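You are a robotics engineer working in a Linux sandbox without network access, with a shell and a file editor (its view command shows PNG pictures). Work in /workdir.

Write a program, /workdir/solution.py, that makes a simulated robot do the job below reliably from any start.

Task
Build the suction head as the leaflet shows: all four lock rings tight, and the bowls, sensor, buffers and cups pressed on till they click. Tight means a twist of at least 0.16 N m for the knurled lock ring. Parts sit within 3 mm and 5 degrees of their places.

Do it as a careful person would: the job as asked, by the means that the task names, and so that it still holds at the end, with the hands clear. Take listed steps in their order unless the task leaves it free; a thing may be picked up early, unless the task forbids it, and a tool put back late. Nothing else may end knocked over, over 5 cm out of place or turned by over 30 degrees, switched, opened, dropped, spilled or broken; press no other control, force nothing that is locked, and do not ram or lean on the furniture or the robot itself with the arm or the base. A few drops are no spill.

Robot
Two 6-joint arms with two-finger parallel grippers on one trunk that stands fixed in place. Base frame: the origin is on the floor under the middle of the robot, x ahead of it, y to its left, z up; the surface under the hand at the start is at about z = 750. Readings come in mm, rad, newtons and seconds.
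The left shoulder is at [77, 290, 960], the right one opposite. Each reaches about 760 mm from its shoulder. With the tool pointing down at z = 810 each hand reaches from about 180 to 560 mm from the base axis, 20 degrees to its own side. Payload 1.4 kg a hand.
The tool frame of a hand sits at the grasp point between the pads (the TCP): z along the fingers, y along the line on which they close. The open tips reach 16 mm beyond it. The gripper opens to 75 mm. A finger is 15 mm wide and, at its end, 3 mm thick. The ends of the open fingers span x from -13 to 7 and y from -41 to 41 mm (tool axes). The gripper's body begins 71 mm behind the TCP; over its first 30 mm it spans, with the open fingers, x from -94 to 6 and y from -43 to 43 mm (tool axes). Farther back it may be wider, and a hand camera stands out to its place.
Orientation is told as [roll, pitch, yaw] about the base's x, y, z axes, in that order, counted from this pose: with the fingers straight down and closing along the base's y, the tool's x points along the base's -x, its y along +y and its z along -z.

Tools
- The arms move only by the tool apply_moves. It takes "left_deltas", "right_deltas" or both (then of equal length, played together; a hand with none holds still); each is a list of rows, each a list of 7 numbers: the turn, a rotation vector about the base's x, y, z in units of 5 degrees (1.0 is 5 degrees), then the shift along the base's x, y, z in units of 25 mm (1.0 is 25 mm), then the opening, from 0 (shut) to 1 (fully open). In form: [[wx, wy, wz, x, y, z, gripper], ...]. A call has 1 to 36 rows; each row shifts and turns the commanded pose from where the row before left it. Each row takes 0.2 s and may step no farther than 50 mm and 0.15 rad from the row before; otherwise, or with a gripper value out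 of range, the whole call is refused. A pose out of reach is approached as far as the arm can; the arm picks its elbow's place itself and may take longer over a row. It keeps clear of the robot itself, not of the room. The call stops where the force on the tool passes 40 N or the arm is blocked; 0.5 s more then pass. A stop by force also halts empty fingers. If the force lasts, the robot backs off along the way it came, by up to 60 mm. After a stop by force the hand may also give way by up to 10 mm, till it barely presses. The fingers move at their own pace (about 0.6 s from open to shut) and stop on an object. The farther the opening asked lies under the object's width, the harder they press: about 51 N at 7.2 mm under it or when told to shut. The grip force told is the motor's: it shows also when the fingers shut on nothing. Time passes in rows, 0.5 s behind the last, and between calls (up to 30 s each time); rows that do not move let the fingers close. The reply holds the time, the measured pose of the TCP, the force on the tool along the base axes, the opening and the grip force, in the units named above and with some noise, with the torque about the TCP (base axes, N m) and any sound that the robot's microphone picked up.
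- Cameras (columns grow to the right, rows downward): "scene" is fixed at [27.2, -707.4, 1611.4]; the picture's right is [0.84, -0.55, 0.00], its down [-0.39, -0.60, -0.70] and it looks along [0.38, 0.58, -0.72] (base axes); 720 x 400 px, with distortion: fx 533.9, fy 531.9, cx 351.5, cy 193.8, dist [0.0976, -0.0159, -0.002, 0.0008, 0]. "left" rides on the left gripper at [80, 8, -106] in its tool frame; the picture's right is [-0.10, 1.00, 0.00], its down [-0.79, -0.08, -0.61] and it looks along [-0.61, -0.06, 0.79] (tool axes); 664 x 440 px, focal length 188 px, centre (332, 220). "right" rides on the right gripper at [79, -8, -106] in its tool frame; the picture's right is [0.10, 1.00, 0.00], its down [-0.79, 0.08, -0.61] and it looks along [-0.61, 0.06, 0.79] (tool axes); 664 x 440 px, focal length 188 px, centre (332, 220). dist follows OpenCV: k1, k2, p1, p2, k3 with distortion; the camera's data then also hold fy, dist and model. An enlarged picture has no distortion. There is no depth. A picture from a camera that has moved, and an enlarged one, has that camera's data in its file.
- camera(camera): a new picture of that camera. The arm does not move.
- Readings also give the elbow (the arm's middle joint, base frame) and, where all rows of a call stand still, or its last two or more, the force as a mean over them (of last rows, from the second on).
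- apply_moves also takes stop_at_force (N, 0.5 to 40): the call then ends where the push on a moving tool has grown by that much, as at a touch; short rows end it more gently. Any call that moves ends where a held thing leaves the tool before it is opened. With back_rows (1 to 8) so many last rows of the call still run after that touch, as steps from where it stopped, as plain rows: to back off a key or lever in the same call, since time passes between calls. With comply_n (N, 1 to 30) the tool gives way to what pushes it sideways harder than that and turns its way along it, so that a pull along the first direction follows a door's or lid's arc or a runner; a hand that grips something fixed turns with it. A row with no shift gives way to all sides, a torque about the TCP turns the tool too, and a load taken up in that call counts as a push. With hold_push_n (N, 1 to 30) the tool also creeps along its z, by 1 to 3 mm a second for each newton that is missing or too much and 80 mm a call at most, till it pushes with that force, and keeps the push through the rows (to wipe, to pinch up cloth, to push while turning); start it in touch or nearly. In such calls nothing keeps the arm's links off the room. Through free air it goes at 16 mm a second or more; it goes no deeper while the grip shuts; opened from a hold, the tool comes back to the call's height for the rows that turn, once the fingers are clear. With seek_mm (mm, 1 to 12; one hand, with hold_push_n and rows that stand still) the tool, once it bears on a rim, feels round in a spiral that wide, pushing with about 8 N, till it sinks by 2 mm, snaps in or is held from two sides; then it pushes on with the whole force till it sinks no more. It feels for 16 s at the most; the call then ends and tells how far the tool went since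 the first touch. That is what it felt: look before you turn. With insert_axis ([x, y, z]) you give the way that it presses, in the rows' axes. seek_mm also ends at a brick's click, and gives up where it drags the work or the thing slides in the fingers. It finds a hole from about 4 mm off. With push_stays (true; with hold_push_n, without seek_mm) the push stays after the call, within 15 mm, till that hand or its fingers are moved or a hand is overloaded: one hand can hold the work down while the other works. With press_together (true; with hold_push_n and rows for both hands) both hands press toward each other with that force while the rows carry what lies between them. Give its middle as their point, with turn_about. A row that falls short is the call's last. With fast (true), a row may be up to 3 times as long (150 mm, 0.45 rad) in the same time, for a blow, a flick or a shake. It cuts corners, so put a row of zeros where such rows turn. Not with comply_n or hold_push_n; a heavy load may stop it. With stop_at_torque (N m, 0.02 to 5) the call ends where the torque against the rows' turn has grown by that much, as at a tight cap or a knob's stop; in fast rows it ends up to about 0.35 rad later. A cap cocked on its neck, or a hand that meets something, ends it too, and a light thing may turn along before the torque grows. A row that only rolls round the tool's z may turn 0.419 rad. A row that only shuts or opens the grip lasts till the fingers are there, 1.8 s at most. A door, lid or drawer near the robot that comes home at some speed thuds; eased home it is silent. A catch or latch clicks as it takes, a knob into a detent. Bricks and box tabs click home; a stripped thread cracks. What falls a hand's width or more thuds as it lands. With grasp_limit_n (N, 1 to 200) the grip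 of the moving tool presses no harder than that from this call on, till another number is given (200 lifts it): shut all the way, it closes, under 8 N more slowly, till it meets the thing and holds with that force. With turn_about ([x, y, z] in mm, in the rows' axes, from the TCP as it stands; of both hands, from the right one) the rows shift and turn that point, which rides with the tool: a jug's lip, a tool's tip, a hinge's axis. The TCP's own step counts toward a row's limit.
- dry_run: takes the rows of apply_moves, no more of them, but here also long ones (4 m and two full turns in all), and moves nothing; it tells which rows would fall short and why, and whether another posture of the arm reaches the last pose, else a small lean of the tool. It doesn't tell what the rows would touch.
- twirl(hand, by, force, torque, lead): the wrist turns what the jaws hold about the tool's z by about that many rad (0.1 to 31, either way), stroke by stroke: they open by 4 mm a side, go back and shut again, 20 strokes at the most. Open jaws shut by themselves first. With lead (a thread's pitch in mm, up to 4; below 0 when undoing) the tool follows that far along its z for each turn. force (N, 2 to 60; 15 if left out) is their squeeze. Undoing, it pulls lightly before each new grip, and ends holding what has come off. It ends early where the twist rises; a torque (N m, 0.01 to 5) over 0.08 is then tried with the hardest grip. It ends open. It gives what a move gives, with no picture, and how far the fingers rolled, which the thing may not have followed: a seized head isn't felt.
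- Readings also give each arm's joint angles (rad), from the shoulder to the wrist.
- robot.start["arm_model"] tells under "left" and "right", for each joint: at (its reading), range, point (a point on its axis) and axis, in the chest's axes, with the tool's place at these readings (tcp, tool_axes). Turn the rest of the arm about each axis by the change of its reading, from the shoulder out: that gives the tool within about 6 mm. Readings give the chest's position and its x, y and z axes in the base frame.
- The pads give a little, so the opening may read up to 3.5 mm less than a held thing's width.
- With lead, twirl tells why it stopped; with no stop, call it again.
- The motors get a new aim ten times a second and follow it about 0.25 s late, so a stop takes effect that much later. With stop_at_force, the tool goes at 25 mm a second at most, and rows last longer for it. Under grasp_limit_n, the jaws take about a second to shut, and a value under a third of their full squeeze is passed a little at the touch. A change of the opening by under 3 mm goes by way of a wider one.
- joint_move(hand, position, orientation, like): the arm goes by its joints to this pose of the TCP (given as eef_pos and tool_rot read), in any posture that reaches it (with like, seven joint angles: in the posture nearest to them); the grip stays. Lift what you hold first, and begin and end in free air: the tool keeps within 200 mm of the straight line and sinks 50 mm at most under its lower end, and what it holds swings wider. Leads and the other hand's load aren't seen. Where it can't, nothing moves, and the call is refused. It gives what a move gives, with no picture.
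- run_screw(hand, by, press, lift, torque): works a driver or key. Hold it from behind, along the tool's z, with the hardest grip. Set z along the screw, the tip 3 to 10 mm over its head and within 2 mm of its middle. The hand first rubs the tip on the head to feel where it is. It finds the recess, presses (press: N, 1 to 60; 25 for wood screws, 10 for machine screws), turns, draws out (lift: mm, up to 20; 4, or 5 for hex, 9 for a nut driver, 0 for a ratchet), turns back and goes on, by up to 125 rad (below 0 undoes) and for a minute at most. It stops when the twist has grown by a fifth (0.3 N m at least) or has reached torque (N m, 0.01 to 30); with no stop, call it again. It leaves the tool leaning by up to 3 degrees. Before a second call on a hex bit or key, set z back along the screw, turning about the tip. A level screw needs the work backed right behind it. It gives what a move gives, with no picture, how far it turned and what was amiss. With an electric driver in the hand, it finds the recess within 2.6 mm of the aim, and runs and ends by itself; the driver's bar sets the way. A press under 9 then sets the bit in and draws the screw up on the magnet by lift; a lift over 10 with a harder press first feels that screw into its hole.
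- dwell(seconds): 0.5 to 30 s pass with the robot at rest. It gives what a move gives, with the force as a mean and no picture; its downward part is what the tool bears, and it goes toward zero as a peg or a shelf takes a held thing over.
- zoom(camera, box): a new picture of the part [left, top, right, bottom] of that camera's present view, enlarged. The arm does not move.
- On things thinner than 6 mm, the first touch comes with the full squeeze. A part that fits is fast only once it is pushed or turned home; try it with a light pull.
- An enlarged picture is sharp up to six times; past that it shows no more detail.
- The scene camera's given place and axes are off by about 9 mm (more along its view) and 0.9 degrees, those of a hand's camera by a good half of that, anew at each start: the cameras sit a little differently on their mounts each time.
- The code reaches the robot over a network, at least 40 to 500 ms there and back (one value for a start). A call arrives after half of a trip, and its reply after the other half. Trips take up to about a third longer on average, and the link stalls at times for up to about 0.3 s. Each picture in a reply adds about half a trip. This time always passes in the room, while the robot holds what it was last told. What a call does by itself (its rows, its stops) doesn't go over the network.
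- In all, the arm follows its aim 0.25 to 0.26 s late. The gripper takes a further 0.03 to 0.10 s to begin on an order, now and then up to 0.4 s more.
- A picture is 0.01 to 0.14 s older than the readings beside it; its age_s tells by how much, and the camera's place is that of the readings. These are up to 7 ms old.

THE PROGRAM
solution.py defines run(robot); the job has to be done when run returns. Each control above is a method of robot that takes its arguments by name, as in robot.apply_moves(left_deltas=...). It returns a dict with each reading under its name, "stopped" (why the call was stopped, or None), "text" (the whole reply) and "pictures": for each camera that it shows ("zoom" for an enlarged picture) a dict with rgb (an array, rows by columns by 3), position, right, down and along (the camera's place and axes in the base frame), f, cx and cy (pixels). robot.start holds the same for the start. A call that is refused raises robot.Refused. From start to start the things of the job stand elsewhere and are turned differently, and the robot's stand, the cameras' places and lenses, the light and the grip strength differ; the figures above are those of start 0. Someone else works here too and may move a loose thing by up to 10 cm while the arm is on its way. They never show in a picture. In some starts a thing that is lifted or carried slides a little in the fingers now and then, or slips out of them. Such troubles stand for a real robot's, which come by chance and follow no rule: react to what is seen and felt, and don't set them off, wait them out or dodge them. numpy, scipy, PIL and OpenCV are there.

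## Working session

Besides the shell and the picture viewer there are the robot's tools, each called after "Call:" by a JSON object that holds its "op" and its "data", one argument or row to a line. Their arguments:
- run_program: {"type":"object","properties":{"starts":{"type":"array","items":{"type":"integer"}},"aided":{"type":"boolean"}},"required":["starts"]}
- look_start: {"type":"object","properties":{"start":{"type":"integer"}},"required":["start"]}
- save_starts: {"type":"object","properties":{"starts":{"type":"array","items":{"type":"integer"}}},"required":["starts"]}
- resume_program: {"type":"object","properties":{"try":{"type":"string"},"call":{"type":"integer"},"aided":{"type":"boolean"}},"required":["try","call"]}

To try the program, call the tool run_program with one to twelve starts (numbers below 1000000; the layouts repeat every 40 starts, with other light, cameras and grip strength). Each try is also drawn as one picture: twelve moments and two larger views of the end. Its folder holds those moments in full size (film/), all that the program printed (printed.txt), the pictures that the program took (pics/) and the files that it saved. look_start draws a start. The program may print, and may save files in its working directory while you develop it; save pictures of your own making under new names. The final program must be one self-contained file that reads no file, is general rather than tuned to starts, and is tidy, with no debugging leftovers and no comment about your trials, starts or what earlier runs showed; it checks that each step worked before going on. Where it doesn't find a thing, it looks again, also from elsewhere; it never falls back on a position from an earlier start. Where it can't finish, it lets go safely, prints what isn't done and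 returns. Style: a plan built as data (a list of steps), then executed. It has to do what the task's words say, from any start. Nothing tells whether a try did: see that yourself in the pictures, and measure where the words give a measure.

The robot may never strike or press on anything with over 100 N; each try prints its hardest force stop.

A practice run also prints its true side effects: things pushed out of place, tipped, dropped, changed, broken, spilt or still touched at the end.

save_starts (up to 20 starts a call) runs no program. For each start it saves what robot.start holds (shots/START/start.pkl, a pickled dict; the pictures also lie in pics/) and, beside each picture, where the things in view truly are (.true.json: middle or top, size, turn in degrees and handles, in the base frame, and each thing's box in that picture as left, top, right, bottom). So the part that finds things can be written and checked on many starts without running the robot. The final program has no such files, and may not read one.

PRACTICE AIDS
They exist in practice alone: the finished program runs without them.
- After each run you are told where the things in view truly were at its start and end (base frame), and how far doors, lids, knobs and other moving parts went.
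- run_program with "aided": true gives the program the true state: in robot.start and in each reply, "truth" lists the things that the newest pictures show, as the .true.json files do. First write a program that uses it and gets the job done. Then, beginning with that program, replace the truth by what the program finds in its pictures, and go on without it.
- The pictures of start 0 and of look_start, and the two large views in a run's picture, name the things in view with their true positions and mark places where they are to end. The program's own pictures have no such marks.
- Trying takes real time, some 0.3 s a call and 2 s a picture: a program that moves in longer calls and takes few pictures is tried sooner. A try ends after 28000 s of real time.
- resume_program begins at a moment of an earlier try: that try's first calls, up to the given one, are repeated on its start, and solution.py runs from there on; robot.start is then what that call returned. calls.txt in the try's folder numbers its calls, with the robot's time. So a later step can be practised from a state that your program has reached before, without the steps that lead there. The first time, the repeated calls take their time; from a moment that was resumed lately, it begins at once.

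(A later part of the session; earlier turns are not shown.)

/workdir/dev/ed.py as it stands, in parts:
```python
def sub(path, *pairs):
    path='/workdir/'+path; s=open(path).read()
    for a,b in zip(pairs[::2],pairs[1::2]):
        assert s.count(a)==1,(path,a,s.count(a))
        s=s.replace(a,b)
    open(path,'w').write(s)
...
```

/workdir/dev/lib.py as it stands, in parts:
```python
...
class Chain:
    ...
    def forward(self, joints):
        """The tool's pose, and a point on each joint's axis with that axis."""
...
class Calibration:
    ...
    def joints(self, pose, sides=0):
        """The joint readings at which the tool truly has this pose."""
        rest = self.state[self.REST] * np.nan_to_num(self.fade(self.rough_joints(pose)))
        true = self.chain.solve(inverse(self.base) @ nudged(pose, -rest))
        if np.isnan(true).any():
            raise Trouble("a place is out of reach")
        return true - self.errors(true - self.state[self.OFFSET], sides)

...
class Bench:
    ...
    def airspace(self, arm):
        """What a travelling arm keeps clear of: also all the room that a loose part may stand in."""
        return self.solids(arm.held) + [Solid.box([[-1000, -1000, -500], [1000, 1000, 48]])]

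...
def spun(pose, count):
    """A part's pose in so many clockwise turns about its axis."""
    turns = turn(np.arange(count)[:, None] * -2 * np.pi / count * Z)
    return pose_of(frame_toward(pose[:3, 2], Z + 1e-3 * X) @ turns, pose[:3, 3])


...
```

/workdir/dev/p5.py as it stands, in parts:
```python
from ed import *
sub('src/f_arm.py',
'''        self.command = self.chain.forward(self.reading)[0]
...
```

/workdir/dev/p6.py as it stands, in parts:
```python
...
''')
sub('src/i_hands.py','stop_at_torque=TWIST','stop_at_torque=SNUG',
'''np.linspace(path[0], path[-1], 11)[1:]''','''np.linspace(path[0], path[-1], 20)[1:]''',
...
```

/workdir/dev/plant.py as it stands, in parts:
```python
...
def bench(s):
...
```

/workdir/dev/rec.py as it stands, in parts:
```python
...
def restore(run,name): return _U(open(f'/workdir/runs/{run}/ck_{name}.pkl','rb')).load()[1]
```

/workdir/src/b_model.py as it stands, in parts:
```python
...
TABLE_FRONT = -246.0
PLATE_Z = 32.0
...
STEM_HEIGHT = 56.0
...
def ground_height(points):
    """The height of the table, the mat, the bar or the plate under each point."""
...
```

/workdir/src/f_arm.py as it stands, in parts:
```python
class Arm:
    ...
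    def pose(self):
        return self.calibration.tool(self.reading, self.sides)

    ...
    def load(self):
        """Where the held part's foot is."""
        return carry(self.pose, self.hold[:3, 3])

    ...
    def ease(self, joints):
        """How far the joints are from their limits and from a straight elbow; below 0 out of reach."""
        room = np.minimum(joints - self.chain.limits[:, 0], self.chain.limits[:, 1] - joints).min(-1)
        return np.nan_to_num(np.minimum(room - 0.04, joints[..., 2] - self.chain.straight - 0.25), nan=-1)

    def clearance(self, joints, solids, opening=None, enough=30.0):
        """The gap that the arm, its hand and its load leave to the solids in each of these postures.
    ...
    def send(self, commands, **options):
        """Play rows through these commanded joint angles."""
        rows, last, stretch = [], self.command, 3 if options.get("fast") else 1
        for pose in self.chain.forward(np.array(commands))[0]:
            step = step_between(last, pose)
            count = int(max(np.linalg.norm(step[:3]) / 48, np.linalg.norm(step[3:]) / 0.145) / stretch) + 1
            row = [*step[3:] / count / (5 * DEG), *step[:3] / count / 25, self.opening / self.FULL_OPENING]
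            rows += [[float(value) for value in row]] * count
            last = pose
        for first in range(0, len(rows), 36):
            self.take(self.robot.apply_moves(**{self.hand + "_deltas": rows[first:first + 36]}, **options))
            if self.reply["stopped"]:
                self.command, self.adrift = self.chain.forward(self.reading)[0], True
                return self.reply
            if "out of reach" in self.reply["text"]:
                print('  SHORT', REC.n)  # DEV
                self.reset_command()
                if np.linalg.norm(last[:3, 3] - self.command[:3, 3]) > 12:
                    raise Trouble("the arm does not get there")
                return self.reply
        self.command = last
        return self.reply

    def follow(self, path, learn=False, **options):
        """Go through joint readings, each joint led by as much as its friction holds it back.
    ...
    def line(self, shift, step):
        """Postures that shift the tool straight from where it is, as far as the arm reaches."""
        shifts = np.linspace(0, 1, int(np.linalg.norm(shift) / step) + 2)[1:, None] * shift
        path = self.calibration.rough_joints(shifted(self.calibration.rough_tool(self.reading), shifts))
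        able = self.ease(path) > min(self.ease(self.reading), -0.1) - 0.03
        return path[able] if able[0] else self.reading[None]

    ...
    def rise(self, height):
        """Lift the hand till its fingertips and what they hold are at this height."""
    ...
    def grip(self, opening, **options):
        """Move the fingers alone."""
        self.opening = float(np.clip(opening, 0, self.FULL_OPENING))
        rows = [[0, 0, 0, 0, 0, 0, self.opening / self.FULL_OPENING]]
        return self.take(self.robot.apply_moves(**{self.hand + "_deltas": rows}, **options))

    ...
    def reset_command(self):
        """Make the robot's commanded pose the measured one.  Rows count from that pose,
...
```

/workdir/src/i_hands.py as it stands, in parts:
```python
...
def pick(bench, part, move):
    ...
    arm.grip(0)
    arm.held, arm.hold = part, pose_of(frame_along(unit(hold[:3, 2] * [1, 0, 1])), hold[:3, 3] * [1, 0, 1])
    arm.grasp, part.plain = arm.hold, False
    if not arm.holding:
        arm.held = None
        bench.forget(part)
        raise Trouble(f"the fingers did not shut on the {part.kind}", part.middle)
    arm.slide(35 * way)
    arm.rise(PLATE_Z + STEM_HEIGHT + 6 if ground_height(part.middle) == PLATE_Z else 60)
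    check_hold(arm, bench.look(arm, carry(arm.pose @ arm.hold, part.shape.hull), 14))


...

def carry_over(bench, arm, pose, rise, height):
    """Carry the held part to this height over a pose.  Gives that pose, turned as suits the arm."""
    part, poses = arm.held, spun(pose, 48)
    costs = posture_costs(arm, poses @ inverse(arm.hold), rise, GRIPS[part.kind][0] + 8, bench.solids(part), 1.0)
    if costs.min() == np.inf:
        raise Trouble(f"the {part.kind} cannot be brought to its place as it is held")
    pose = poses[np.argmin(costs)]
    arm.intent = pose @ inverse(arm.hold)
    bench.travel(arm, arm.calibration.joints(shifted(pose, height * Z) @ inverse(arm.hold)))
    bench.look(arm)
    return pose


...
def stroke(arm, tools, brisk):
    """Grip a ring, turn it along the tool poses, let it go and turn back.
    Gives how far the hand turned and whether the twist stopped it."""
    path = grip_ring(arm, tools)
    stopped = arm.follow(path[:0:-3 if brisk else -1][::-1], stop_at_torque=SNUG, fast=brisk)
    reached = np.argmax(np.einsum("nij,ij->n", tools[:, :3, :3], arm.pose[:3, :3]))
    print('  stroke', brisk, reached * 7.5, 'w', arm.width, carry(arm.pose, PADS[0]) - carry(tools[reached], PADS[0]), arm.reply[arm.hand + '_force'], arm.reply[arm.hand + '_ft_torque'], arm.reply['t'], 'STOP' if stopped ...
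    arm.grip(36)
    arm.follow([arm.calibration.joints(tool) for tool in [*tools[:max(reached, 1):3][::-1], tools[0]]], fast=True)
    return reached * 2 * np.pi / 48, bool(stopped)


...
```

```bash
cd /workdir/runs && grep -B12 -A12 'TROUBLE 206' 024_start0/dev.txt | cut -c1-160; grep -B10 -A3 'TROUBLE 244' 023_start0/dev.txt | cut -c1-160;  grep -B10 -A3 'TROUBLE 418' 023_start0/dev.txt | cut -c1-160; grep -B10 -A3 'TROUBLE 765' 023_start0/dev.txt | cut -c1-160
```

```text
  lower [-38.17 -95.21  29.34] [0.4, -0.6, 2.4] False
  lower [-37.91 -95.13  14.64] [-4.1, 0.4, 1.4] False
  lower [-37.83 -95.14   0.06] [-0.3, -0.7, 2.7] False
  height spring 0.77 0.67 [-37.98 -95.07  -1.56]
CHECKPOINT 4 195
STEP 4 slip on the ring at (38.0, 95.0) t 248.7
pick ring [-37.86 164.65   7.5 ] [0. 0. 1.] right tilt 30 cost 2.0 direct
  confirm ring 0.71 0.78 [-37.96 164.96   0.05] moved [-0.1   0.3   0.05]
  land [-0.44 -0.4   1.82]
  confirm ring 0.5 0.74 [-38.01 164.19  -0.22] moved [-0.06 -0.77 -0.27]
  at part [-1.09 -1.39 -0.91]
slip on the ring at (38.0, 95.0): the ring has slipped from the fingers
TROUBLE 206
  patches 71 
  patches 33 [(58, 45, 0.28), (58, 69, 0.28), (-61, 21, 0.27), (106, 69, 0.27), (106, 45, 0.27), (-61, 117, 0.23), (-61, 93, 0.23), (82, 69, 0.22), (82, 45, 0.2
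  guess ring [83.36 39.2  11.85] [0.66 0.21 0.72] 0.53 2
  guess ring [86.   75.93 10.9 ] [0.65 0.04 0.76] 0.51 1
  guess ring [114.47  33.63  -0.56] [0.63 0.15 0.76] 0.44 1
  guess ring [111.51  76.28   2.27] [-0.68  0.   -0.73] 0.42 1
  guess ring [64.96 82.83 37.8 ] [-0.63 -0.1  -0.77] 0.39 1
  guess filter [78.12 45.82 14.81] [-0.76  0.27  0.59] 0.38 2
  guess filter [40.4  91.18 42.  ] [-0.91  0.41  0.  ] 0.31 2
  found ring [-38.48 164.97   7.5 ] [0. 0. 1.] True
  found ring [83.36 39.2  11.85] [0.66 0.21 0.72] False
pick ring [-38.48 164.97   7.5 ] [0. 0. 1.] right tilt 30 cost 2.1 direct
  land [-1.54 -1.08 -1.31]
  land [ 0.19 -1.66  0.54]
  land [-2.14 -0.17 -2.86]
  confirm ring 0.65 0.83 [ 11.34 157.55  -0.19] moved [-0.36  0.33 -0.18]
  at part [-0.39  3.56  1.98]
  land [0.09 1.65 1.39]
  land [-0.47  0.88 -0.97]
  confirm ring 0.67 0.86 [ 11.4  157.16  -0.01] moved [ 0.06 -0.39  0.18]
  at part [-0.67  0.1   1.41]
slip on the ring at (38.0, 95.0): the arm was stopped in row 2 (left hand): the held thing left the tool; the commanded pose is now the measured one
TROUBLE 244
  patches 64 
  patches 33 [(104, 14, 0.27), (104, 38, 0.26), (152, 302, 0.24), (104, 62, 0.24), (-63, 110, 0.21), (104, 86, 0.2), (-63, 14, 0.2), (-135, 86, 0.19), (-63, 38,
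  guess filter [-140.73   69.77   23.47] [ 1.   -0.01 -0.1 ] 0.57 1
STEP 6 slip on the ring at (38.0, -95.0) t 602.4
  inspect ring 0.82 0.84 [-0.03  0.01  1.  ]
pick ring [-215.03  183.6    -4.43] [0. 0. 1.] right tilt 20 cost 3.3 direct
  confirm ring 0.87 0.91 [-215.51  185.16  -11.97] moved [-0.48  1.56 -0.04]
  land [ 2.09 -0.14  1.91]
  land [2.01 2.13 4.45]
  land [0.54 2.99 2.91]
  confirm ring 0.87 0.88 [-215.77  185.5   -12.03] moved [-0.26  0.35 -0.06]
  at part [ 0.67 -1.75 -0.52]
slip on the ring at (38.0, -95.0): the ring has slipped from the fingers
TROUBLE 418
    LOOSE 0.98 0.98 [ 1.32 -0.02 -0.55  0.08  0.12  0.24]
  patches 68 
  patches 33 [(-72, 97, 0.28), (-72, 49, 0.27), (-216, 337, 0.24), (-168, 73, 0.24), (-72, 121, 0.24), (-72, 73, 0.24), (-240, 337, 0.23), (-216, 313, 0.21), (-
  confirm ring 0.74 0.79 [-89.6  417.36 -13.21] moved [ 0.53  0.42 -0.19]
  at part [0.04 5.11 0.57]
  land [1.74 0.97 4.48]
  land [ 2.16 -0.11  4.16]
  land [ 1.1  -0.17  1.71]
  confirm ring 0.74 0.81 [-89.2  417.85 -13.43] moved [ 0.4   0.5  -0.22]
  at part [1.86 2.92 0.48]
  slipped 0.21 [0. 0.] -0.5 
  hold 0.19 0.29 w 25.1 [-0.1   0.01  0.27 -0.01  0.05  0.  ]
slip on the ring at (-38.0, 95.0): the arm was stopped in row 1 (left hand): the held thing left the tool; the commanded pose is now the measured one
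TROUBLE 765
    LOOSE 0.98 0.98 [-0.52 -0.38  1.2  -0.05 -0.13 -0.18]
  patches 55 
  patches 33 [(48, 561, 0.31), (48, 537, 0.29), (-95, 417, 0.21), (48, 513, 0.2), (24, 561, 0.19), (-119, 417, 0.17), (24, 537, 0.16), (-71, 417, 0.15), (-47, 5
```

```bash
cd /workdir && cp -r src src_024 && cd dev && cat > p7.py <<'E'
from ed import *
sub('src/f_arm.py',
'''        for pose in self.chain.forward(np.array(commands))[0]:
''','''        for pose in self.chain.forward(np.clip(commands, *(self.chain.limits + [0.03, -0.03]).T))[0]:
''')
sub('src/i_hands.py',
'''def carry_over(bench, arm, pose, rise, height):
    """Carry the held part to this height over a pose.  Gives that pose, turned as suits the arm."""
    part, poses = arm.held, spun(pose, 48)
''','''def draw_in(bench, arm):
    """Bring a part that is held near the table's edge over the mat, as far as the way is free."""
    if arm.load[0] < TABLE_FRONT + 80:
        path = arm.line((TABLE_FRONT + 120 - arm.load[0]) * X, 20)
        gaps = arm.clearance(np.r_[[arm.reading], path], bench.airspace(arm))
        free = np.logical_and.accumulate((gaps[1:] > min(gaps[0] - 2, 10)) & (arm.ease(path) > 0))
        if free.any():
            arm.follow(path[free])


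def carry_over(bench, arm, pose, rise, height):
    """Carry the held part to this height over a pose.  Gives that pose, turned as suits the arm."""
    part, poses = arm.held, spun(pose, 48)
''',
'''    arm.rise(PLATE_Z + STEM_HEIGHT + 6 if ground_height(part.middle) == PLATE_Z else 60)
    check_hold''','''    arm.rise(PLATE_Z + STEM_HEIGHT + 6 if ground_height(part.middle) == PLATE_Z else 60)
    draw_in(bench, arm)
    check_hold''',
'''    arm.grip(36)
    arm.follow([arm.calibration.joints(tools[0])])
''','''    arm.grip(36)
    arm.reset_command()
    arm.follow([arm.calibration.joints(tools[0])])
''')
E
python p7.py && python build.py full.py && grep -n -B2 -A6 'def draw_in' ../src/i_hands.py | head -5; python - <<'E'
import sys; sys.path.insert(0,'/workdir/dev')
from rec import *
b,k=restore('024_start2','0'); print(b.arms[0].chain.limits)
E
cat ../src/c_view.py ../src/c_xshape.py
```

```text
80-
81-
82:def draw_in(bench, arm):
83-    """Bring a part that is held near the table's edge over the mat, as far as the way is free."""
84-    if arm.load[0] < TABLE_FRONT + 80:
[[-2.58  3.02]
 [-1.54  2.06]
 [ 0.03  3.05]
 [-1.54  1.54]
 [ 0.03  3.11]
 [-2.06  2.06]]
# ---------------------------------------------------------------- pictures

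class View:
    """A picture with its camera's pose in the mat's frame."""

    def __init__(self, shot, pose):
        self.rgb, self.f, self.pose = shot["rgb"], shot["f"], pose
        self.middle = np.array([shot["cx"], shot["cy"]]) - 0.5
        self.size = np.array(self.rgb.shape[1::-1])
        self.hidden = np.zeros(self.rgb.shape[:2], np.uint8)
        self.levels = {}

    @property
    def image(self):
        return cv2.GaussianBlur(self.rgb.astype(np.float32), (0, 0), 0.7)

    @property
    def eye(self):
        return self.pose[:3, 3]

    def project(self, points, pose=None):
        """Pixels of points; those behind the camera land far outside."""
        pose = self.pose if pose is None else pose
        local = (points - pose[:3, 3]) @ pose[:3, :3]
        pixels = self.middle + self.f * local[..., :2] / np.maximum(local[..., 2:], 5)
        return np.where(local[..., 2:] > 5, np.clip(pixels, -2e4, 2e4), -2e4)

    def rays(self, pixels):
        flat = (np.asarray(pixels) - self.middle) / self.f
        return np.concatenate([flat, np.ones(flat.shape[:-1] + (1,))], -1) @ self.pose[:3, :3].T

    def on_level(self, pixels, z):
        rays = self.rays(pixels)
        return self.eye + rays * ((z - self.eye[2]) / np.minimum(rays[..., 2:], -1e-3))

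    def sample(self, image, pixels, outside=0):
        flat = pixels.reshape(len(pixels), -1, 2).astype(np.float32)
        values = cv2.remap(image, flat, None, cv2.INTER_LINEAR,
                           borderMode=cv2.BORDER_CONSTANT, borderValue=outside)
        return values.reshape(pixels.shape[:-1] + image.shape[2:])

    def within(self, pixels):
        return ((pixels >= 3) & (pixels < self.size - 4)).all(-1)

    def shows(self, pixels):
        cells = np.clip(pixels, 0, self.size - 1).astype(int)
        return self.within(pixels) & (self.hidden[cells[..., 1], cells[..., 0]] == 0)

    def hide(self, points, grow, pose=None):
        """Leave the hull of the points' image, grown by so many pixels, out of all fits."""
        pixels = self.project(points, pose)
        if (pixels > -2e4).all():
            hull = cv2.convexHull(np.round(pixels).astype(np.int32))
            cv2.fillConvexPoly(self.hidden, hull, 1)
            cv2.polylines(self.hidden, [hull], True, 1, 2 * grow)
            for maps in self.levels.values():
                maps.cover(self.hidden)

    def hide_box(self, box, frame):
        """Leave out all that lies in the direction of a box, which may reach behind the camera."""
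        pixels = np.stack(np.meshgrid(*(np.arange(0, count, 4) + 1.5 for count in self.size)), -1)
        ends = carry(inverse(frame), self.eye + 1000 * self.rays(pixels))
        covered = crosses_box(ends, carry(inverse(frame), self.eye), box).astype(np.uint8)
        self.uncover(self.hidden | cv2.resize(covered, self.size, interpolation=cv2.INTER_NEAREST))

    def uncover(self, hidden):
        """Take another mask of what is hidden."""
        self.hidden = hidden.copy()
        for maps in self.levels.values():
            maps.cover(self.hidden)

    def scale_at(self, point):
        """Pixels per mm at a point."""
        return self.f / max((point - self.eye) @ self.pose[:3, 2], 20)

    def maps(self, point):
        """The picture's edge and colour maps, at a size that suits things near a point."""
        return self.level(int(np.clip(self.scale_at(point) / 1.6 + 0.3, 1, 5)))

    def level(self, shrink):
        if shrink not in self.levels:
            self.levels[shrink] = Maps(self, shrink)
        return self.levels[shrink]

    def normals(self, points, tangents):
        """Pixels of outline points, and the unit normals of the outline there."""
        pixels = self.project(points)
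        along = unit(self.project(points + 0.1 * tangents) - pixels)
        return pixels, np.stack([-along[:, 1], along[:, 0]], -1)

    def edge_score(self, guesses, tangents, shrink):
        """How many points of each guess at an outline (guesses, points, 3) lie on fitting edges."""
        maps, normals = self.level(shrink), self.normals(guesses[0], tangents)[1]
        across = np.round(np.arctan2(normals[:, 1], normals[:, 0]) * 8 / np.pi).astype(int) % 8
        cells = maps.cells(self.project(guesses))
        return (maps.near.ravel()[cells * 8 + across] * maps.open.ravel()[cells]).sum(1) / 255

    def edges(self, points, tangents, reach, image=None):
        """Look across an outline for the picture's edges.

        Gives the offset of each edge in pixels, its strength, and how the
        outline point's pixel moves across the edge with the point.
        """
        image = self.image if image is None else image
        pixels, normals = self.normals(points, tangents)
        spacing = max(0.5, reach / 10)
        steps = np.arange(-int(reach / spacing) - 2, int(reach / spacing) + 3) * spacing
        along = np.stack([normals[:, 1], -normals[:, 0]], -1)
        grid = (pixels[:, None, None] + normals[:, None, None] * steps[:, None, None]
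                + along[:, None, None] * np.array([-1.5, 0, 1.5])[:, None])
        grid = np.clip(grid, 0, self.size - 1)
        profile = self.sample(image, grid).mean(2).reshape(len(points), len(steps), -1)
        slope = np.linalg.norm(profile[:, 2:] - profile[:, :-2], axis=2) / (2 * spacing)
        before, here, after = slope[:, :-2], slope[:, 1:-1], slope[:, 2:]
        steps = steps[2:-2]
        peaks = (here > before) & (here >= after)
        best = np.argmax(peaks * here * np.exp(-0.8 * (steps / reach) ** 2), axis=1)
        rows = np.arange(len(points))
        a, b, c = before[rows, best], here[rows, best], after[rows, best]
        offsets = steps[best] + spacing * np.clip(0.5 * (a - c) / (a - 2 * b + c - 1e-6), -0.5, 0.5)
        strength = b * peaks.any(1) * self.shows(pixels)
        local = (points - self.eye) @ self.pose[:3, :3]
        depth = np.maximum(local[:, 2:], 5)
        pull = np.c_[normals, -(normals * local[:, :2]).sum(1, keepdims=True) / depth] * self.f / depth
        return offsets, strength, pull @ self.pose[:3, :3].T


def ramp(values, zero, one):
    return np.clip((values - zero) / (one - zero), 0, 1)


def colour_map(rgb, colour):
    """How well each pixel fits a colour, from 0 to 1."""
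    red, green, blue = np.moveaxis(rgb.astype(np.float32), -1, 0)
    top = np.maximum(np.maximum(red, green), blue)
    if colour == "dark":
        return ramp(top, 105, 75) * ramp(top - np.minimum(red, blue), 30, 18)
    if colour == "pale":
        return ramp(top, 45, 70) * ramp(np.abs(blue - red) / (top + 10), 0.4, 0.25)
    if colour == "cool":
        return ramp(top, 25, 45) * ramp((red - blue) / (top + 10), 0.3, 0.15)
    hue = (green - blue) / np.maximum(red - blue, 1)
    low, high = {"red": (-0.5, 0.13), "orange": (0.2, 0.5), "yellow": (0.6, 1.1)}[colour]
    return (ramp((red - blue) / (red + 15), 0.25, 0.45)
            * ramp(hue, low - 0.08, low) * ramp(hue, high + 0.08, high))


class Maps:
    """For scoring guesses: how near each pixel is to an edge of each of eight directions."""

    def __init__(self, view, shrink):
        self.shrink = shrink
        width, height = view.size // shrink
        self.rgb = cv2.resize(view.rgb[:height * shrink, :width * shrink], (width, height),
                              interpolation=cv2.INTER_AREA)
        self.cover(view.hidden)
        tone = cv2.GaussianBlur(20 * np.sqrt(self.rgb.astype(np.float32) + 12), (0, 0), 0.8)
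        dx, dy = cv2.Sobel(tone, -1, 1, 0) / 8, cv2.Sobel(tone, -1, 0, 1) / 8
        xx, xy, yy = (dx * dx).sum(-1), (dx * dy).sum(-1), (dy * dy).sum(-1)
        strength = np.sqrt(xx + yy)
        sharp = np.maximum(strength - 0.6 * cv2.medianBlur(np.minimum(strength * 8, 255).astype(np.uint8), 9) / 8, 0)
        thin = cv2.Canny((dx * 32).astype(np.int16), (dy * 32).astype(np.int16), 16, 24, L2gradient=True) > 0
        self.ridges = thin * ramp(np.log(sharp + 0.1), np.log(0.9), np.log(5.0)).astype(np.float32)
        angle = np.arctan2(2 * xy, xx - yy) / 2
        channels = []
        for direction in np.arange(8) * np.pi / 8:
            near = self.ridges * ramp(np.cos(2 * (angle - direction)), 0.5, 0.87).astype(np.float32)
            spread = near
            for grow, keep in enumerate((0.85, 0.6, 0.4, 0.22)):
                spread = cv2.dilate(spread, cv2.getStructuringElement(grow % 2, (3, 3)))
                near = np.maximum(near, keep * spread)
            channels.append((255 * near).astype(np.uint8))
        self.near = np.stack(channels, -1)
        self.colours = {}

    def cover(self, hidden):
        height, width = self.rgb.shape[:2]
        hidden = hidden[self.shrink // 2::self.shrink, self.shrink // 2::self.shrink]
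        self.open = np.pad(hidden[1:height - 1, 1:width - 1] == 0, 1)

    def colour(self, name):
        if name not in self.colours:
            fit = cv2.morphologyEx(colour_map(self.rgb, name), cv2.MORPH_CLOSE, np.ones((3, 3), np.uint8))
            if name == "red":
                for blob in cv2.findContours((fit > 0.5).astype(np.uint8), cv2.RETR_EXTERNAL, cv2.CHAIN_APPROX_SIMPLE)[0]:
                    cv2.fillConvexPoly(fit, cv2.convexHull(blob), 1.0)
            self.colours[name] = fit.astype(np.float16)
        return self.colours[name]

    def cells(self, pixels):
        """Flat indices of the view's pixels in these maps."""
        height, width = self.open.shape
        cells = (pixels + 0.5) * np.float32(1 / self.shrink)
        return (np.clip(cells[..., 1], 0, height - 1).astype(np.int32) * width
                + np.clip(cells[..., 0], 0, width - 1).astype(np.int32))


def line_points(start, end, count, margin=0.06):
    start, end = np.asarray(start, float), np.asarray(end, float)
    shares = np.linspace(margin, 1 - margin, count)[:, None]
    return start + (end - start) * shares, np.tile(unit(end - start), (count, 1))


def arc_points(centre, radius, count, middle=0.0, half=np.pi):
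    angles = middle + half * ((np.arange(count) + 0.5) * 2 / count - 1)
    return np.asarray(centre, float) + radius * level(angles), level(angles + np.pi / 2)


def joined(pieces):
    return tuple(np.concatenate(column) for column in zip(*pieces))


def robust_solve(slopes, offsets, weights, scale, prior, gap):
    """The step that best meets the offsets and a prior (information, gap to its mean)."""
    step = np.zeros(slopes.shape[1])
    for widen in (3.0, 2.0, 1.4, 1.0, 1.0):
        trust = weights / (1 + ((offsets - slopes @ step) / (scale * widen)) ** 2) ** 2
        information = slopes.T @ (slopes * trust[:, None])
        step = np.linalg.solve(information + prior, slopes.T @ (trust * offsets) + prior @ gap)
    return step, information


def crosses_box(points, eye, box):
    """Whether the box stands between each point and the eye."""
    rays = eye - points
    ends = np.array([(corner - points) / np.where(np.abs(rays) < 1e-9, 1e-9, rays) for corner in box])
    return np.maximum(ends.min(0).max(-1), 0.004) < np.minimum(ends.max(0).min(-1), 1)


def box_outline(box, eye, spacing, rims=True):
    """The edges of a box's top and, of the sides that face the eye, the lower ones.

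    Without rims the upper edges of those sides are left out."""
    pieces = []
    for axis in (0, 1):
        for end, outward in ((0, -1), (1, 1)):
            start, stop = box[0].copy(), box[1].copy()
            start[axis] = stop[axis] = box[end, axis]
            facing = (eye[axis] - start[axis]) * outward > 0 and box[0, 2] < box[1, 2]
            for z in box[:1 + rims, 2] if facing else box[1:, 2]:
                start[2] = stop[2] = z
                length = np.linalg.norm(stop - start)
                pieces.append(line_points(start, stop, int(length / spacing), 4 / length))
    return pieces


def post_outline(foot, radius, low, high, eye):
    """The two side edges of an upright post."""
    facing = np.arctan2(eye[1] - foot[1], eye[0] - foot[0])
    half = np.arccos(min(1.0, radius / np.hypot(*(eye - foot)[:2])))
    return [line_points(side + low * Z, side + high * Z, int((high - low) / 4) + 1)
            for side in foot + radius * level(facing + np.array([-half, half]))]


def fixture_outline(eye):
    """Points and tangents on the edges of the mat, the plate and the bar."""
    pieces = (box_outline(MAT - 1.2 * Z, eye, 10, False) + box_outline(PLATE[[0, 1]] * [1, 1, 0] + PLATE_Z * Z, eye, 5)
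              + box_outline(BAR * [1, 1, 0] + BAR[1, 2] * Z, eye, 8))
    pieces += [arc_points((*hole, PLATE_Z), 5.0, 10) for hole in BUFFER_HOLES]
    pieces.append(arc_points((*SENSOR_HOLE, PLATE_Z), 7.0, 12))
    for x, y in SEATS:
        pieces.append(arc_points((x, y, PLATE_Z), 12.85, 10, np.arctan2(eye[1] - y, eye[0] - x), 1.3))
    for x, y in STEMS:
        for radius, low, high in ((3.9, 4, 24), (3.3, 44, 54)):
            pieces += post_outline(np.array([x, y, PLATE_Z]), radius, low, high, eye)
    points, tangents = joined(pieces)
    clear = ~crosses_box(points, eye, PLATE + [[0.5], [-0.5]])
    return points[clear], tangents[clear]


def finger_outline(opening):
    """Points and tangents on the edges of the fingers that their camera sees, in the tool frame."""
    lines = [((8, 1.8, 12), (8.3, 5.25, -8), 10), ((9.4, 6, -15), (10, 13.9, -35), 6), ((6, 0.5, 16), (6, 2, 16), 5),
             ((2, 0, 16), (-6, 0.15, 16), 4), ((-11.9, -0.25, 8), (-37.3, 1.3, -20), 6)]
    return joined([line_points(*((np.array(end) + opening / 2 * Y) * [1, side, 1] for end in ends), count)
                   for side in (-1, 1) for *ends, count in lines])


def blueness(rgb):
    """How blue each pixel is against its brightness: about 0.3 on the mat, 0 on grey."""
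    rgb = rgb.astype(np.float32)
    return (rgb[..., 2] - rgb[..., 0]) / (rgb[..., 2] + rgb[..., 0] + 25)


def mat_evidence(rgb):
    """1 where a pixel is as blue as the mat, -1 where it is light and not blue, else near 0."""
    rgb = cv2.GaussianBlur(rgb.astype(np.float32), (0, 0), 1.0)
    blue = np.clip((blueness(rgb) - 0.14) / 0.05, -1, 1)
    light = np.clip(rgb.max(-1) / 60 - 0.9, 0.1, 1)
    return np.where(blue > 0, blue, blue * light).astype(np.float32)


def mat_pattern(spacing):
    """Points in the mat's frame, with 1 where they are blue and -1 where they are not."""
    x, y = np.meshgrid(np.arange(MAT[0, 0] - 40, MAT[1, 0] + 40, spacing) + spacing / 2,
                       np.arange(MAT[0, 1] - 60, MAT[1, 1] + 60, spacing) + spacing / 2)
    points = np.c_[x.ravel(), y.ravel(), np.zeros(x.size)]
    signs = -np.ones(len(points))
    for box, sign in ((MAT, 1), (PLATE, -1), (BAR, -1)):
        inside = ((points[:, :2] > box[0, :2]) & (points[:, :2] < box[1, :2])).all(1)
< truncated lines 312-362 >
...near its true pose by the mat's blue."""
    evidence = mat_evidence(view.rgb) * (view.hidden == 0)
    points, signs = mat_pattern(14.0)

    def score(project, number):
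        seen = view.sample(cv2.GaussianBlur(evidence, (0, 0), 5.5 - number / 2), project(points))
        return seen @ signs - 0.5 * np.abs(seen).sum(1)

    search_pose(view, spread, score, 9)


def align_by_edges(view, spread, points, tangents):
    """Bring a view near its true pose by the edges of an outline."""
    pixels, normals = view.normals(points, tangents)
    shown = view.shows(pixels)
    across = np.round(np.arctan2(normals[shown, 1], normals[shown, 0]) * 8 / np.pi).astype(int) % 8
    coarse = 4 if view.f > 300 else 2

    def score(project, number):
        maps = view.level(max(coarse >> number // 4, 1))
        return maps.near.ravel()[maps.cells(project(points[shown])) * 8 + across].sum(1) * 2.0 / max(len(across), 60)

    search_pose(view, spread, score, 11)


def align_to_outline(view, expected, spread, reaches, outline=fixture_outline):
    """Fit a view's pose to the edges of an outline, which is a function of the eye.

    Gives the information gained on the pose, and the share of the edges in
    sight that were found.
    """
    prior = np.linalg.inv(spread)
    for reach in reaches:
        points, tangents = outline(view.eye)
        offsets, strength, pull = view.edges(points, tangents, reach)
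        slopes = np.c_[-pull, np.cross(pull, points - view.eye)]
        scale = max(0.5, reach / 5)
        weights = ramp(strength, 1, 5) / (2.5 * scale) ** 2
        step, information = robust_solve(slopes, offsets, weights, scale, prior,
                                         step_between(view.pose, expected))
        view.pose = nudged(view.pose, step)
    found = (np.abs(offsets - slopes @ step) < 0.7 + view.f / 1000) & (strength > 1.5)
    return information, found.sum() / max(view.shows(view.project(points)).sum(), 25)


# ---------------------------------------------------------------- the parts' shapes

class Shape:
    """A body of revolution, in a frame that has its origin in the middle of its foot.

    The profile runs in (radius, height) from the foot up the outside; creases are those of its
    circles that show as edges; lying is its tilt when it has fallen over; its colour begins at bare.
    """

    CELL = 0.1
    MARKS = 48

    def __init__(self, colour, profile, creases, lying=90, bare=-1):
        self.colour, self.lying, self.bare = colour, lying * DEG, bare
        self.profile = np.array([(0, 0), *profile, (0, profile[-1][1])], float)
        self.creases = np.array(creases, float)
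        self.radius, self.length = self.profile.max(0)
        self.middle = self.length / 2 * Z
        self.section = np.zeros((int(self.length / self.CELL) + 12, int(self.radius / self.CELL) + 12), np.uint8)
        cv2.fillPoly(self.section, [np.round(self.profile / self.CELL + [0, 5]).astype(np.int32)], 1)
        self.section = cv2.erode(self.section, np.ones((5, 5), np.uint8))
        corners = cv2.convexHull(self.profile.astype(np.float32))[:, 0]
        self.hull = np.concatenate([arc_points((0, 0, z), r, 16, np.pi / 16)[0] for r, z in corners if r])
        self.sketches = {}

    def placed(self, centres, axes):
        """The poses that have these middles and axes."""
        return pose_of(frame_along(axes), centres - axes * self.length / 2)

    def hides(self, points, eye):
        """Whether the body stands between each point and the eye, all in its own frame."""
        steps = np.arange(0.7, self.length + self.radius, 1.0)[:, None]
        march = points[:, None] + unit(eye - points)[:, None] * steps
        rows = np.clip(march[..., 2] / self.CELL + 5.5, 0, self.section.shape[0] - 1)
        columns = np.clip(np.hypot(march[..., 0], march[..., 1]) / self.CELL, 0, self.section.shape[1] - 1)
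        return self.section[rows.astype(int), columns.astype(int)].any(1)

    def outline(self, eye, spacing):
        """Points and tangents of the edges that show from an eye in the body's own frame."""
        pieces = [arc_points((0, 0, z), r, int(2 * np.pi * r / spacing) + 4) for r, z in self.creases]
        away, facing = np.hypot(eye[0], eye[1]), np.arctan2(eye[1], eye[0])
        for (r0, z0), (r1, z1) in zip(self.profile, self.profile[1:]):
            if z1 - z0 < 2:
                continue
            cosine = (r0 + (r1 - r0) / (z1 - z0) * (eye[2] - z0)) / max(away, 1e-6)
            if abs(cosine) < 0.95:
                for out in level(facing + np.array([-1, 1]) * np.arccos(cosine)):
                    count = int((z1 - z0) / spacing) + 1
                    pieces.append(line_points(r0 * out + z0 * Z, r1 * out + z1 * Z, count, 0.5 / count))
        points, tangents = joined(pieces)
        shown = ~self.hides(points, eye)
        return points[shown], tangents[shown]

    def sketch(self, slant, distance):
        """Marks on the outline for an eye on the body's x side, measured from its middle: their
        points and tangents, and the way out of the silhouette for those that lie on it."""
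        key = (round(slant / (3 * DEG)), round(np.log(distance) * 3))
        if key not in self.sketches:
            eye = self.middle + np.exp(key[1] / 3) * (turn(key[0] * 3 * DEG * Y) @ Z)
            points, tangents = self.outline(eye, 1.0)
            rays = unit(points - eye)
            normals = unit(np.cross(tangents, rays))
            misses = [~self.hides(points + side * normals + self.length * rays * 0.7, eye)
                      & ~self.hides(points + side * normals, eye) for side in (1.5, -1.5)]
            outward = normals * ((1.0 * misses[0] - misses[1]) * (points[:, 2] > self.bare))[:, None]
            kept = np.arange(len(points)) if self.colour != "red" else np.flatnonzero(outward.any(1))
            kept = kept[np.linspace(0, len(kept) - 1, self.MARKS).astype(int)]
            self.sketches[key] = np.array([points[kept] - self.middle, tangents[kept], outward[kept]])
        return self.sketches[key]

    def score(self, views, centres, axes):
        """How well the views bear out guesses: several middles (axes, middles, 3) for each axis."""
        total = weights = whole = 0
        anchors = centres.mean(1)
        for view in views:
            maps = view.maps(anchors.mean(0))
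            sight = view.eye - anchors
            slants, distances = angle_between(unit(sight), axes), np.linalg.norm(sight, axis=1)
            sketches = np.array([self.sketch(*seen) for seen in zip(slants, distances)])
            points, tangents, outward = np.swapaxes(sketches, 0, 1) @ np.swapaxes(frame_toward(axes, sight), 1, 2)
            points = points + anchors[:, None]
            pixels = view.project(points)
            along = view.project(points + 0.1 * tangents) - pixels
            across = np.round(np.arctan2(along[..., 0], -along[..., 1]) * 8 / np.pi).astype(np.int32) % 8
            out = (view.project(points + 2.2 * outward) - pixels).astype(np.float32)[:, None]
            moves = (view.project(centres) - view.project(anchors)[:, None]).astype(np.float32)
            marks = pixels.astype(np.float32)[:, None] + moves[:, :, None]
            cells = maps.cells(marks)
            clear = ~(crosses_box(points, view.eye, PLATE) | crosses_box(points, view.eye, BAR))
            shown = maps.open.ravel()[cells] & clear[:, None]
            rim = shown & outward.any(-1)[:, None]
            colour = maps.colour(self.colour).ravel()
            edges = (maps.near.ravel()[cells * 8 + across[:, None]] * shown).sum(-1) / 255
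            inside, outside = ((colour[maps.cells(marks + side * out)] * rim).sum(-1) / (rim.sum(-1) + 0.5)
                               for side in (-1, 1))
            count = shown.sum(-1)
            if self.colour in ("pale", "cool"):
                fit = edges * (0.5 + 0.5 * inside)
            else:
                share = 0.6 if self.colour == "red" else 0.3
                fit = (1 - share) * edges * (0.15 + 0.85 * inside) + share * count * (inside - outside)
            sharpness = min(view.scale_at(anchors.mean(0)), 3.0)
            total, weights = total + sharpness * fit, weights + sharpness * count
            whole += sharpness * self.MARKS / 2
        return total / np.maximum(weights + 8, max(whole, 45))

    def lying_axes(self, count):
        return np.cos(self.lying) * Z + np.sin(self.lying) * level(np.arange(count) * 2 * np.pi / count)

    def resting_score(self, views, centres, axes):
        """The guesses set on the ground, and their scores, less a handicap where they need something to lean on."""
        centres = self.resting(centres, axes)
        off = np.abs(angle_between(axes, Z)[:, None] - [0, self.lying, np.pi]).min(1)
        return centres, self.score(views, centres, axes) - 0.08 * ramp(off, 0.1, 0.4)[:, None]

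    def search(self, views, pose, spread, rests=False, rounds=5):
        """Improve a rough pose by trying guesses around it; spread is in mm and rad.
        With rests, the guesses lie on the ground.  Gives the best pose and its score."""
        generator = np.random.default_rng(0)
        centre, axis = carry(pose, self.middle), pose[:3, 2]
        for narrow in 0.62 ** np.arange(rounds):
            tips = generator.standard_normal((24 if spread[1] else 1, 3)) * spread[1] * narrow
            shifts = generator.standard_normal((len(tips), 100 if spread[1] else 400, 3)) * spread[0] * narrow
            tips[0] = shifts[0, 0] = 0
            axes, centres = unit(axis + tips), centre + shifts
            centres, scores = self.resting_score(views, centres, axes) if rests else (
                centres, self.score(views, centres, axes))
            best = np.unravel_index(np.argmax(scores), scores.shape)
            centre, axis = centres[best], axes[best[0]]
        return self.placed(centre, axis), scores[best]

    def slipped(self, view, pose, tool, leans):
        """The pose to which the body has slid or swung between the pads, or leant toward one of
        them by one of these degrees, if the view clearly shows one."""
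        tips = np.array([(swing, lean) for swing in range(-30, 31, 3) for lean in leans], float)
        turns = turn(tips * DEG @ [tool[:3, 1], unit(np.cross(tool[:3, 1], pose[:3, 2]))])
        pad, slides = carry(tool, 10 * Z), np.arange(-12, 12.1, 0.5)
        across = unit(np.cross(tool[:3, 1], pad - view.eye))
        axes = turns @ pose[:3, 2]
        centres = (pad + turns @ (carry(pose, self.middle) - pad))[:, None] + slides[:, None] * across
        unlikely = (np.minimum(0.04 * np.hypot(tips[:, :1], tips[:, 1:]), 0.27)
                    + 0.1 * (np.abs(slides) > 1.5) + 0.004 * np.abs(slides))
        scores = self.score([view], centres, axes) - unlikely
        best = np.unravel_index(np.argmax(scores), scores.shape)
        print('  slipped %.2f' % (scores + unlikely)[best], tips[best[0]], slides[best[1]], 'SLID' * int(unlikely[best] > 0.1))  # DEV
        return self.placed(centres[best], axes[best[0]]) if unlikely[best] > 0.1 else None

    def resting(self, centres, axes):
        """These middles (axes, middles, 3), at the height where the body touches the ground."""
        hull = (self.hull - self.middle) @ np.swapaxes(frame_toward(axes, Z + 1e-3 * X), 1, 2)
        lifts = ground_height(centres[:, :, None, :2] + hull[:, None, :, :2]) - hull[:, None, :, 2]
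        return np.concatenate([centres[..., :2], lifts.max(-1)[..., None]], -1)

    def fit(self, views, pose, spread, expected=None, depth=5.0):
        """Fit a pose to the edges in the views; spread is the covariance of the expected pose.

        Each view may be off a little across its sight and by depth along it, for a body's
        size tells its distance poorly.  Gives the pose and the share of its edges found.
        """
        expected = pose if expected is None else expected
        sights = [unit(pose[:3, 3] - view.eye) for view in views]
        prior = np.linalg.inv(block_diag(spread, *(0.12 * np.eye(3) + depth ** 2 * np.outer(way, way) for way in sights)))
        images, slack = [self.picture_of(view, pose) for view in views], np.zeros((len(views), 3))
        for reach in (1.4, 0.8, 0.5):
            rows = []
            for view, image, shift, own in zip(views, images, slack, np.eye(len(views))):
                seen = shifted(pose, shift)
                points, tangents = self.outline(carry(inverse(seen), view.eye), 1.2)
                points, tangents = carry(seen, points), tangents @ seen[:3, :3].T
                pixel = 1 / view.scale_at(seen[:3, 3])
                offsets, strength, pull = view.edges(points, tangents, max(reach / pixel, 2), image)
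                rows.append((np.c_[pull, np.cross(points - seen[:3, 3], pull), np.kron(own, pull)] * pixel,
                             offsets * pixel, ramp(strength, 0.4, 2.0), view.shows(view.project(points))))
            slopes, offsets, trust, shown = joined(rows)
            scale = max(0.15, reach / 4)
            step = robust_solve(slopes, offsets, trust / (2 * scale) ** 2, scale, prior,
                                np.r_[step_between(pose, expected), -slack.ravel()])[0]
            pose, slack = nudged(pose, step[:6]), slack + step[6:].reshape(-1, 3)
        found = (np.abs(offsets - slopes @ step) < 0.3) * trust
        return pose, found.sum() / max(shown.sum(), 30)

    def picture_of(self, view, pose):
        """The image whose edges are the body's: for a spring, its red with the gaps closed."""
        if self.colour != "red":
            return view.image
        size = 2 * int(2.5 * view.scale_at(pose[:3, 3])) + 1
        brush = cv2.getStructuringElement(cv2.MORPH_ELLIPSE, (size, size))
        closed = cv2.morphologyEx((100 * colour_map(view.image, "red")).astype(np.uint8), cv2.MORPH_CLOSE, brush)
        return cv2.GaussianBlur(closed.astype(np.float32), (0, 0), 1.0)


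SHAPES = {
    "spring": Shape("red", [(6, 0), (7.15, 1.2), (7.15, 24.8), (6, 26)], [(7.0, 1.2), (7.1, 24.8)]),
    "ring": Shape("cool", [(8, 0), (8, 3.5), (12.9, 3.5), (12.9, 15)],
                  [(8, 0), (12.7, 3.5), (12.7, 15), (4.3, 15), (4.3, 0)]),
    "filter": Shape("pale", [(9.4, 0), (10, 0.6), (10, 23.4), (9.4, 24)],
                    [(10, 0.6), (10, 23.4), (4.4, 23), (4.4, 1), (9.4, 24), (9.4, 0)]),
    "bowl": Shape("cool", [(16.5, 0), (16.5, 35), (14.5, 37)], [(16.5, 0), (16.5, 6), (16.3, 35.5)]),
    "sensor": Shape("orange", [(4.9, 0), (5.9, 1), (5.9, 14), (9, 14), (9, 59), (8, 60)],
                    [(5.6, 0.4), (9, 14), (9, 20), (8.8, 59.4)], bare=21),
    "buffer": Shape("yellow", [(3.2, 0), (4, 0.8), (4, 14), (9, 14), (9, 47), (7.4, 54.3), (4, 56)],
                    [(3.7, 0.3), (9, 14), (7.4, 54.3)], bare=13.9),
    "cup": Shape("dark", [(10, 0), (10, 14.5), (15.5, 18.5), (11, 22), (16.5, 26), (11.5, 29.5), (20, 35), (20, 36)],
                 [(10, 0), (15.5, 18.5), (16.5, 26), (20, 35.6)], 75),
}
```

```bash
cd /workdir && sed -n 305,366p src/c_view.py
```

```text
def find_mat(shots):
    """The mat's rough pose in the robot's base frame, from its blue in several pictures."""
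    cell, low = 8.0, np.array([-300.0, -1100.0])
    x, y = np.meshgrid(np.arange(190), np.arange(275))
    ground = np.stack([low[0] + x * cell, low[1] + y * cell, np.full(x.shape, MAT_HEIGHT)], -1)
    evidence = np.zeros(x.shape, np.float32)
    for shot in shots:
        view = View(shot, camera_pose(shot))
        seen = view.sample(mat_evidence(view.rgb), view.project(ground))
        evidence += np.where(seen > 0, seen, 0.5 * seen) * (ground[..., 0] > 60)
    points, signs = mat_pattern(cell / 2)
    best = (-np.inf, None)
    for yaw in np.arange(-70, 71, 2) * DEG:
        cells = np.round(points @ turn(yaw * Z).T / cell).astype(int) + 70
        pattern = np.zeros((141, 141), np.float32)
        np.add.at(pattern, (cells[:, 1], cells[:, 0]), signs)
        _, score, _, at = cv2.minMaxLoc(cv2.filter2D(evidence, -1, pattern, borderType=cv2.BORDER_CONSTANT))
        if score > best[0]:
            best = (score, pose_of(turn(yaw * Z), [*(low + np.array(at) * cell), MAT_HEIGHT]))
    return best[1]


def search_pose(view, spread, score, rounds):
    """Move a view to the pose that scores best among tries around it; spread is its covariance.

    score takes a function from points to their pixels in each try, and the round's number.
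    """
    generator = np.random.default_rng(0)
    root, mean = np.linalg.cholesky(spread), np.zeros(6)
    scatter = 1.3 * np.eye(6)
    for number in range(rounds):
        tries = mean + generator.standard_normal((200, 6)) @ scatter.T
        steps = tries @ root.T
        back = inverse(pose_of(turn(steps[:, 3:]) @ view.pose[:3, :3], view.eye + steps[:, :3]))

        def project(points):
            local = carry(back, points)
            return view.middle + view.f * local[..., :2] / np.maximum(local[..., 2:], 5)

        elite = tries[np.argsort(2 * (tries ** 2).sum(1) - score(project, number))[:20]]
        scatter = np.linalg.cholesky(0.7 * np.cov(elite.T) + 0.3 * scatter @ scatter.T)
        mean = elite.mean(0)
    view.pose = nudged(view.pose, root @ mean)


def align_by_blue(view, spread):
    """Bring a view near its true pose by the mat's blue."""
    evidence = mat_evidence(view.rgb) * (view.hidden == 0)
    points, signs = mat_pattern(14.0)

    def score(project, number):
        seen = view.sample(cv2.GaussianBlur(evidence, (0, 0), 5.5 - number / 2), project(points))
        return seen @ signs - 0.5 * np.abs(seen).sum(1)

    search_pose(view, spread, score, 9)


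def align_by_edges(view, spread, points, tangents):
    """Bring a view near its true pose by the edges of an outline."""
    pixels, normals = view.normals(points, tangents)
    shown = view.shows(pixels)
    across = np.round(np.arctan2(normals[shown, 1], normals[shown, 0]) * 8 / np.pi).astype(int) % 8
```

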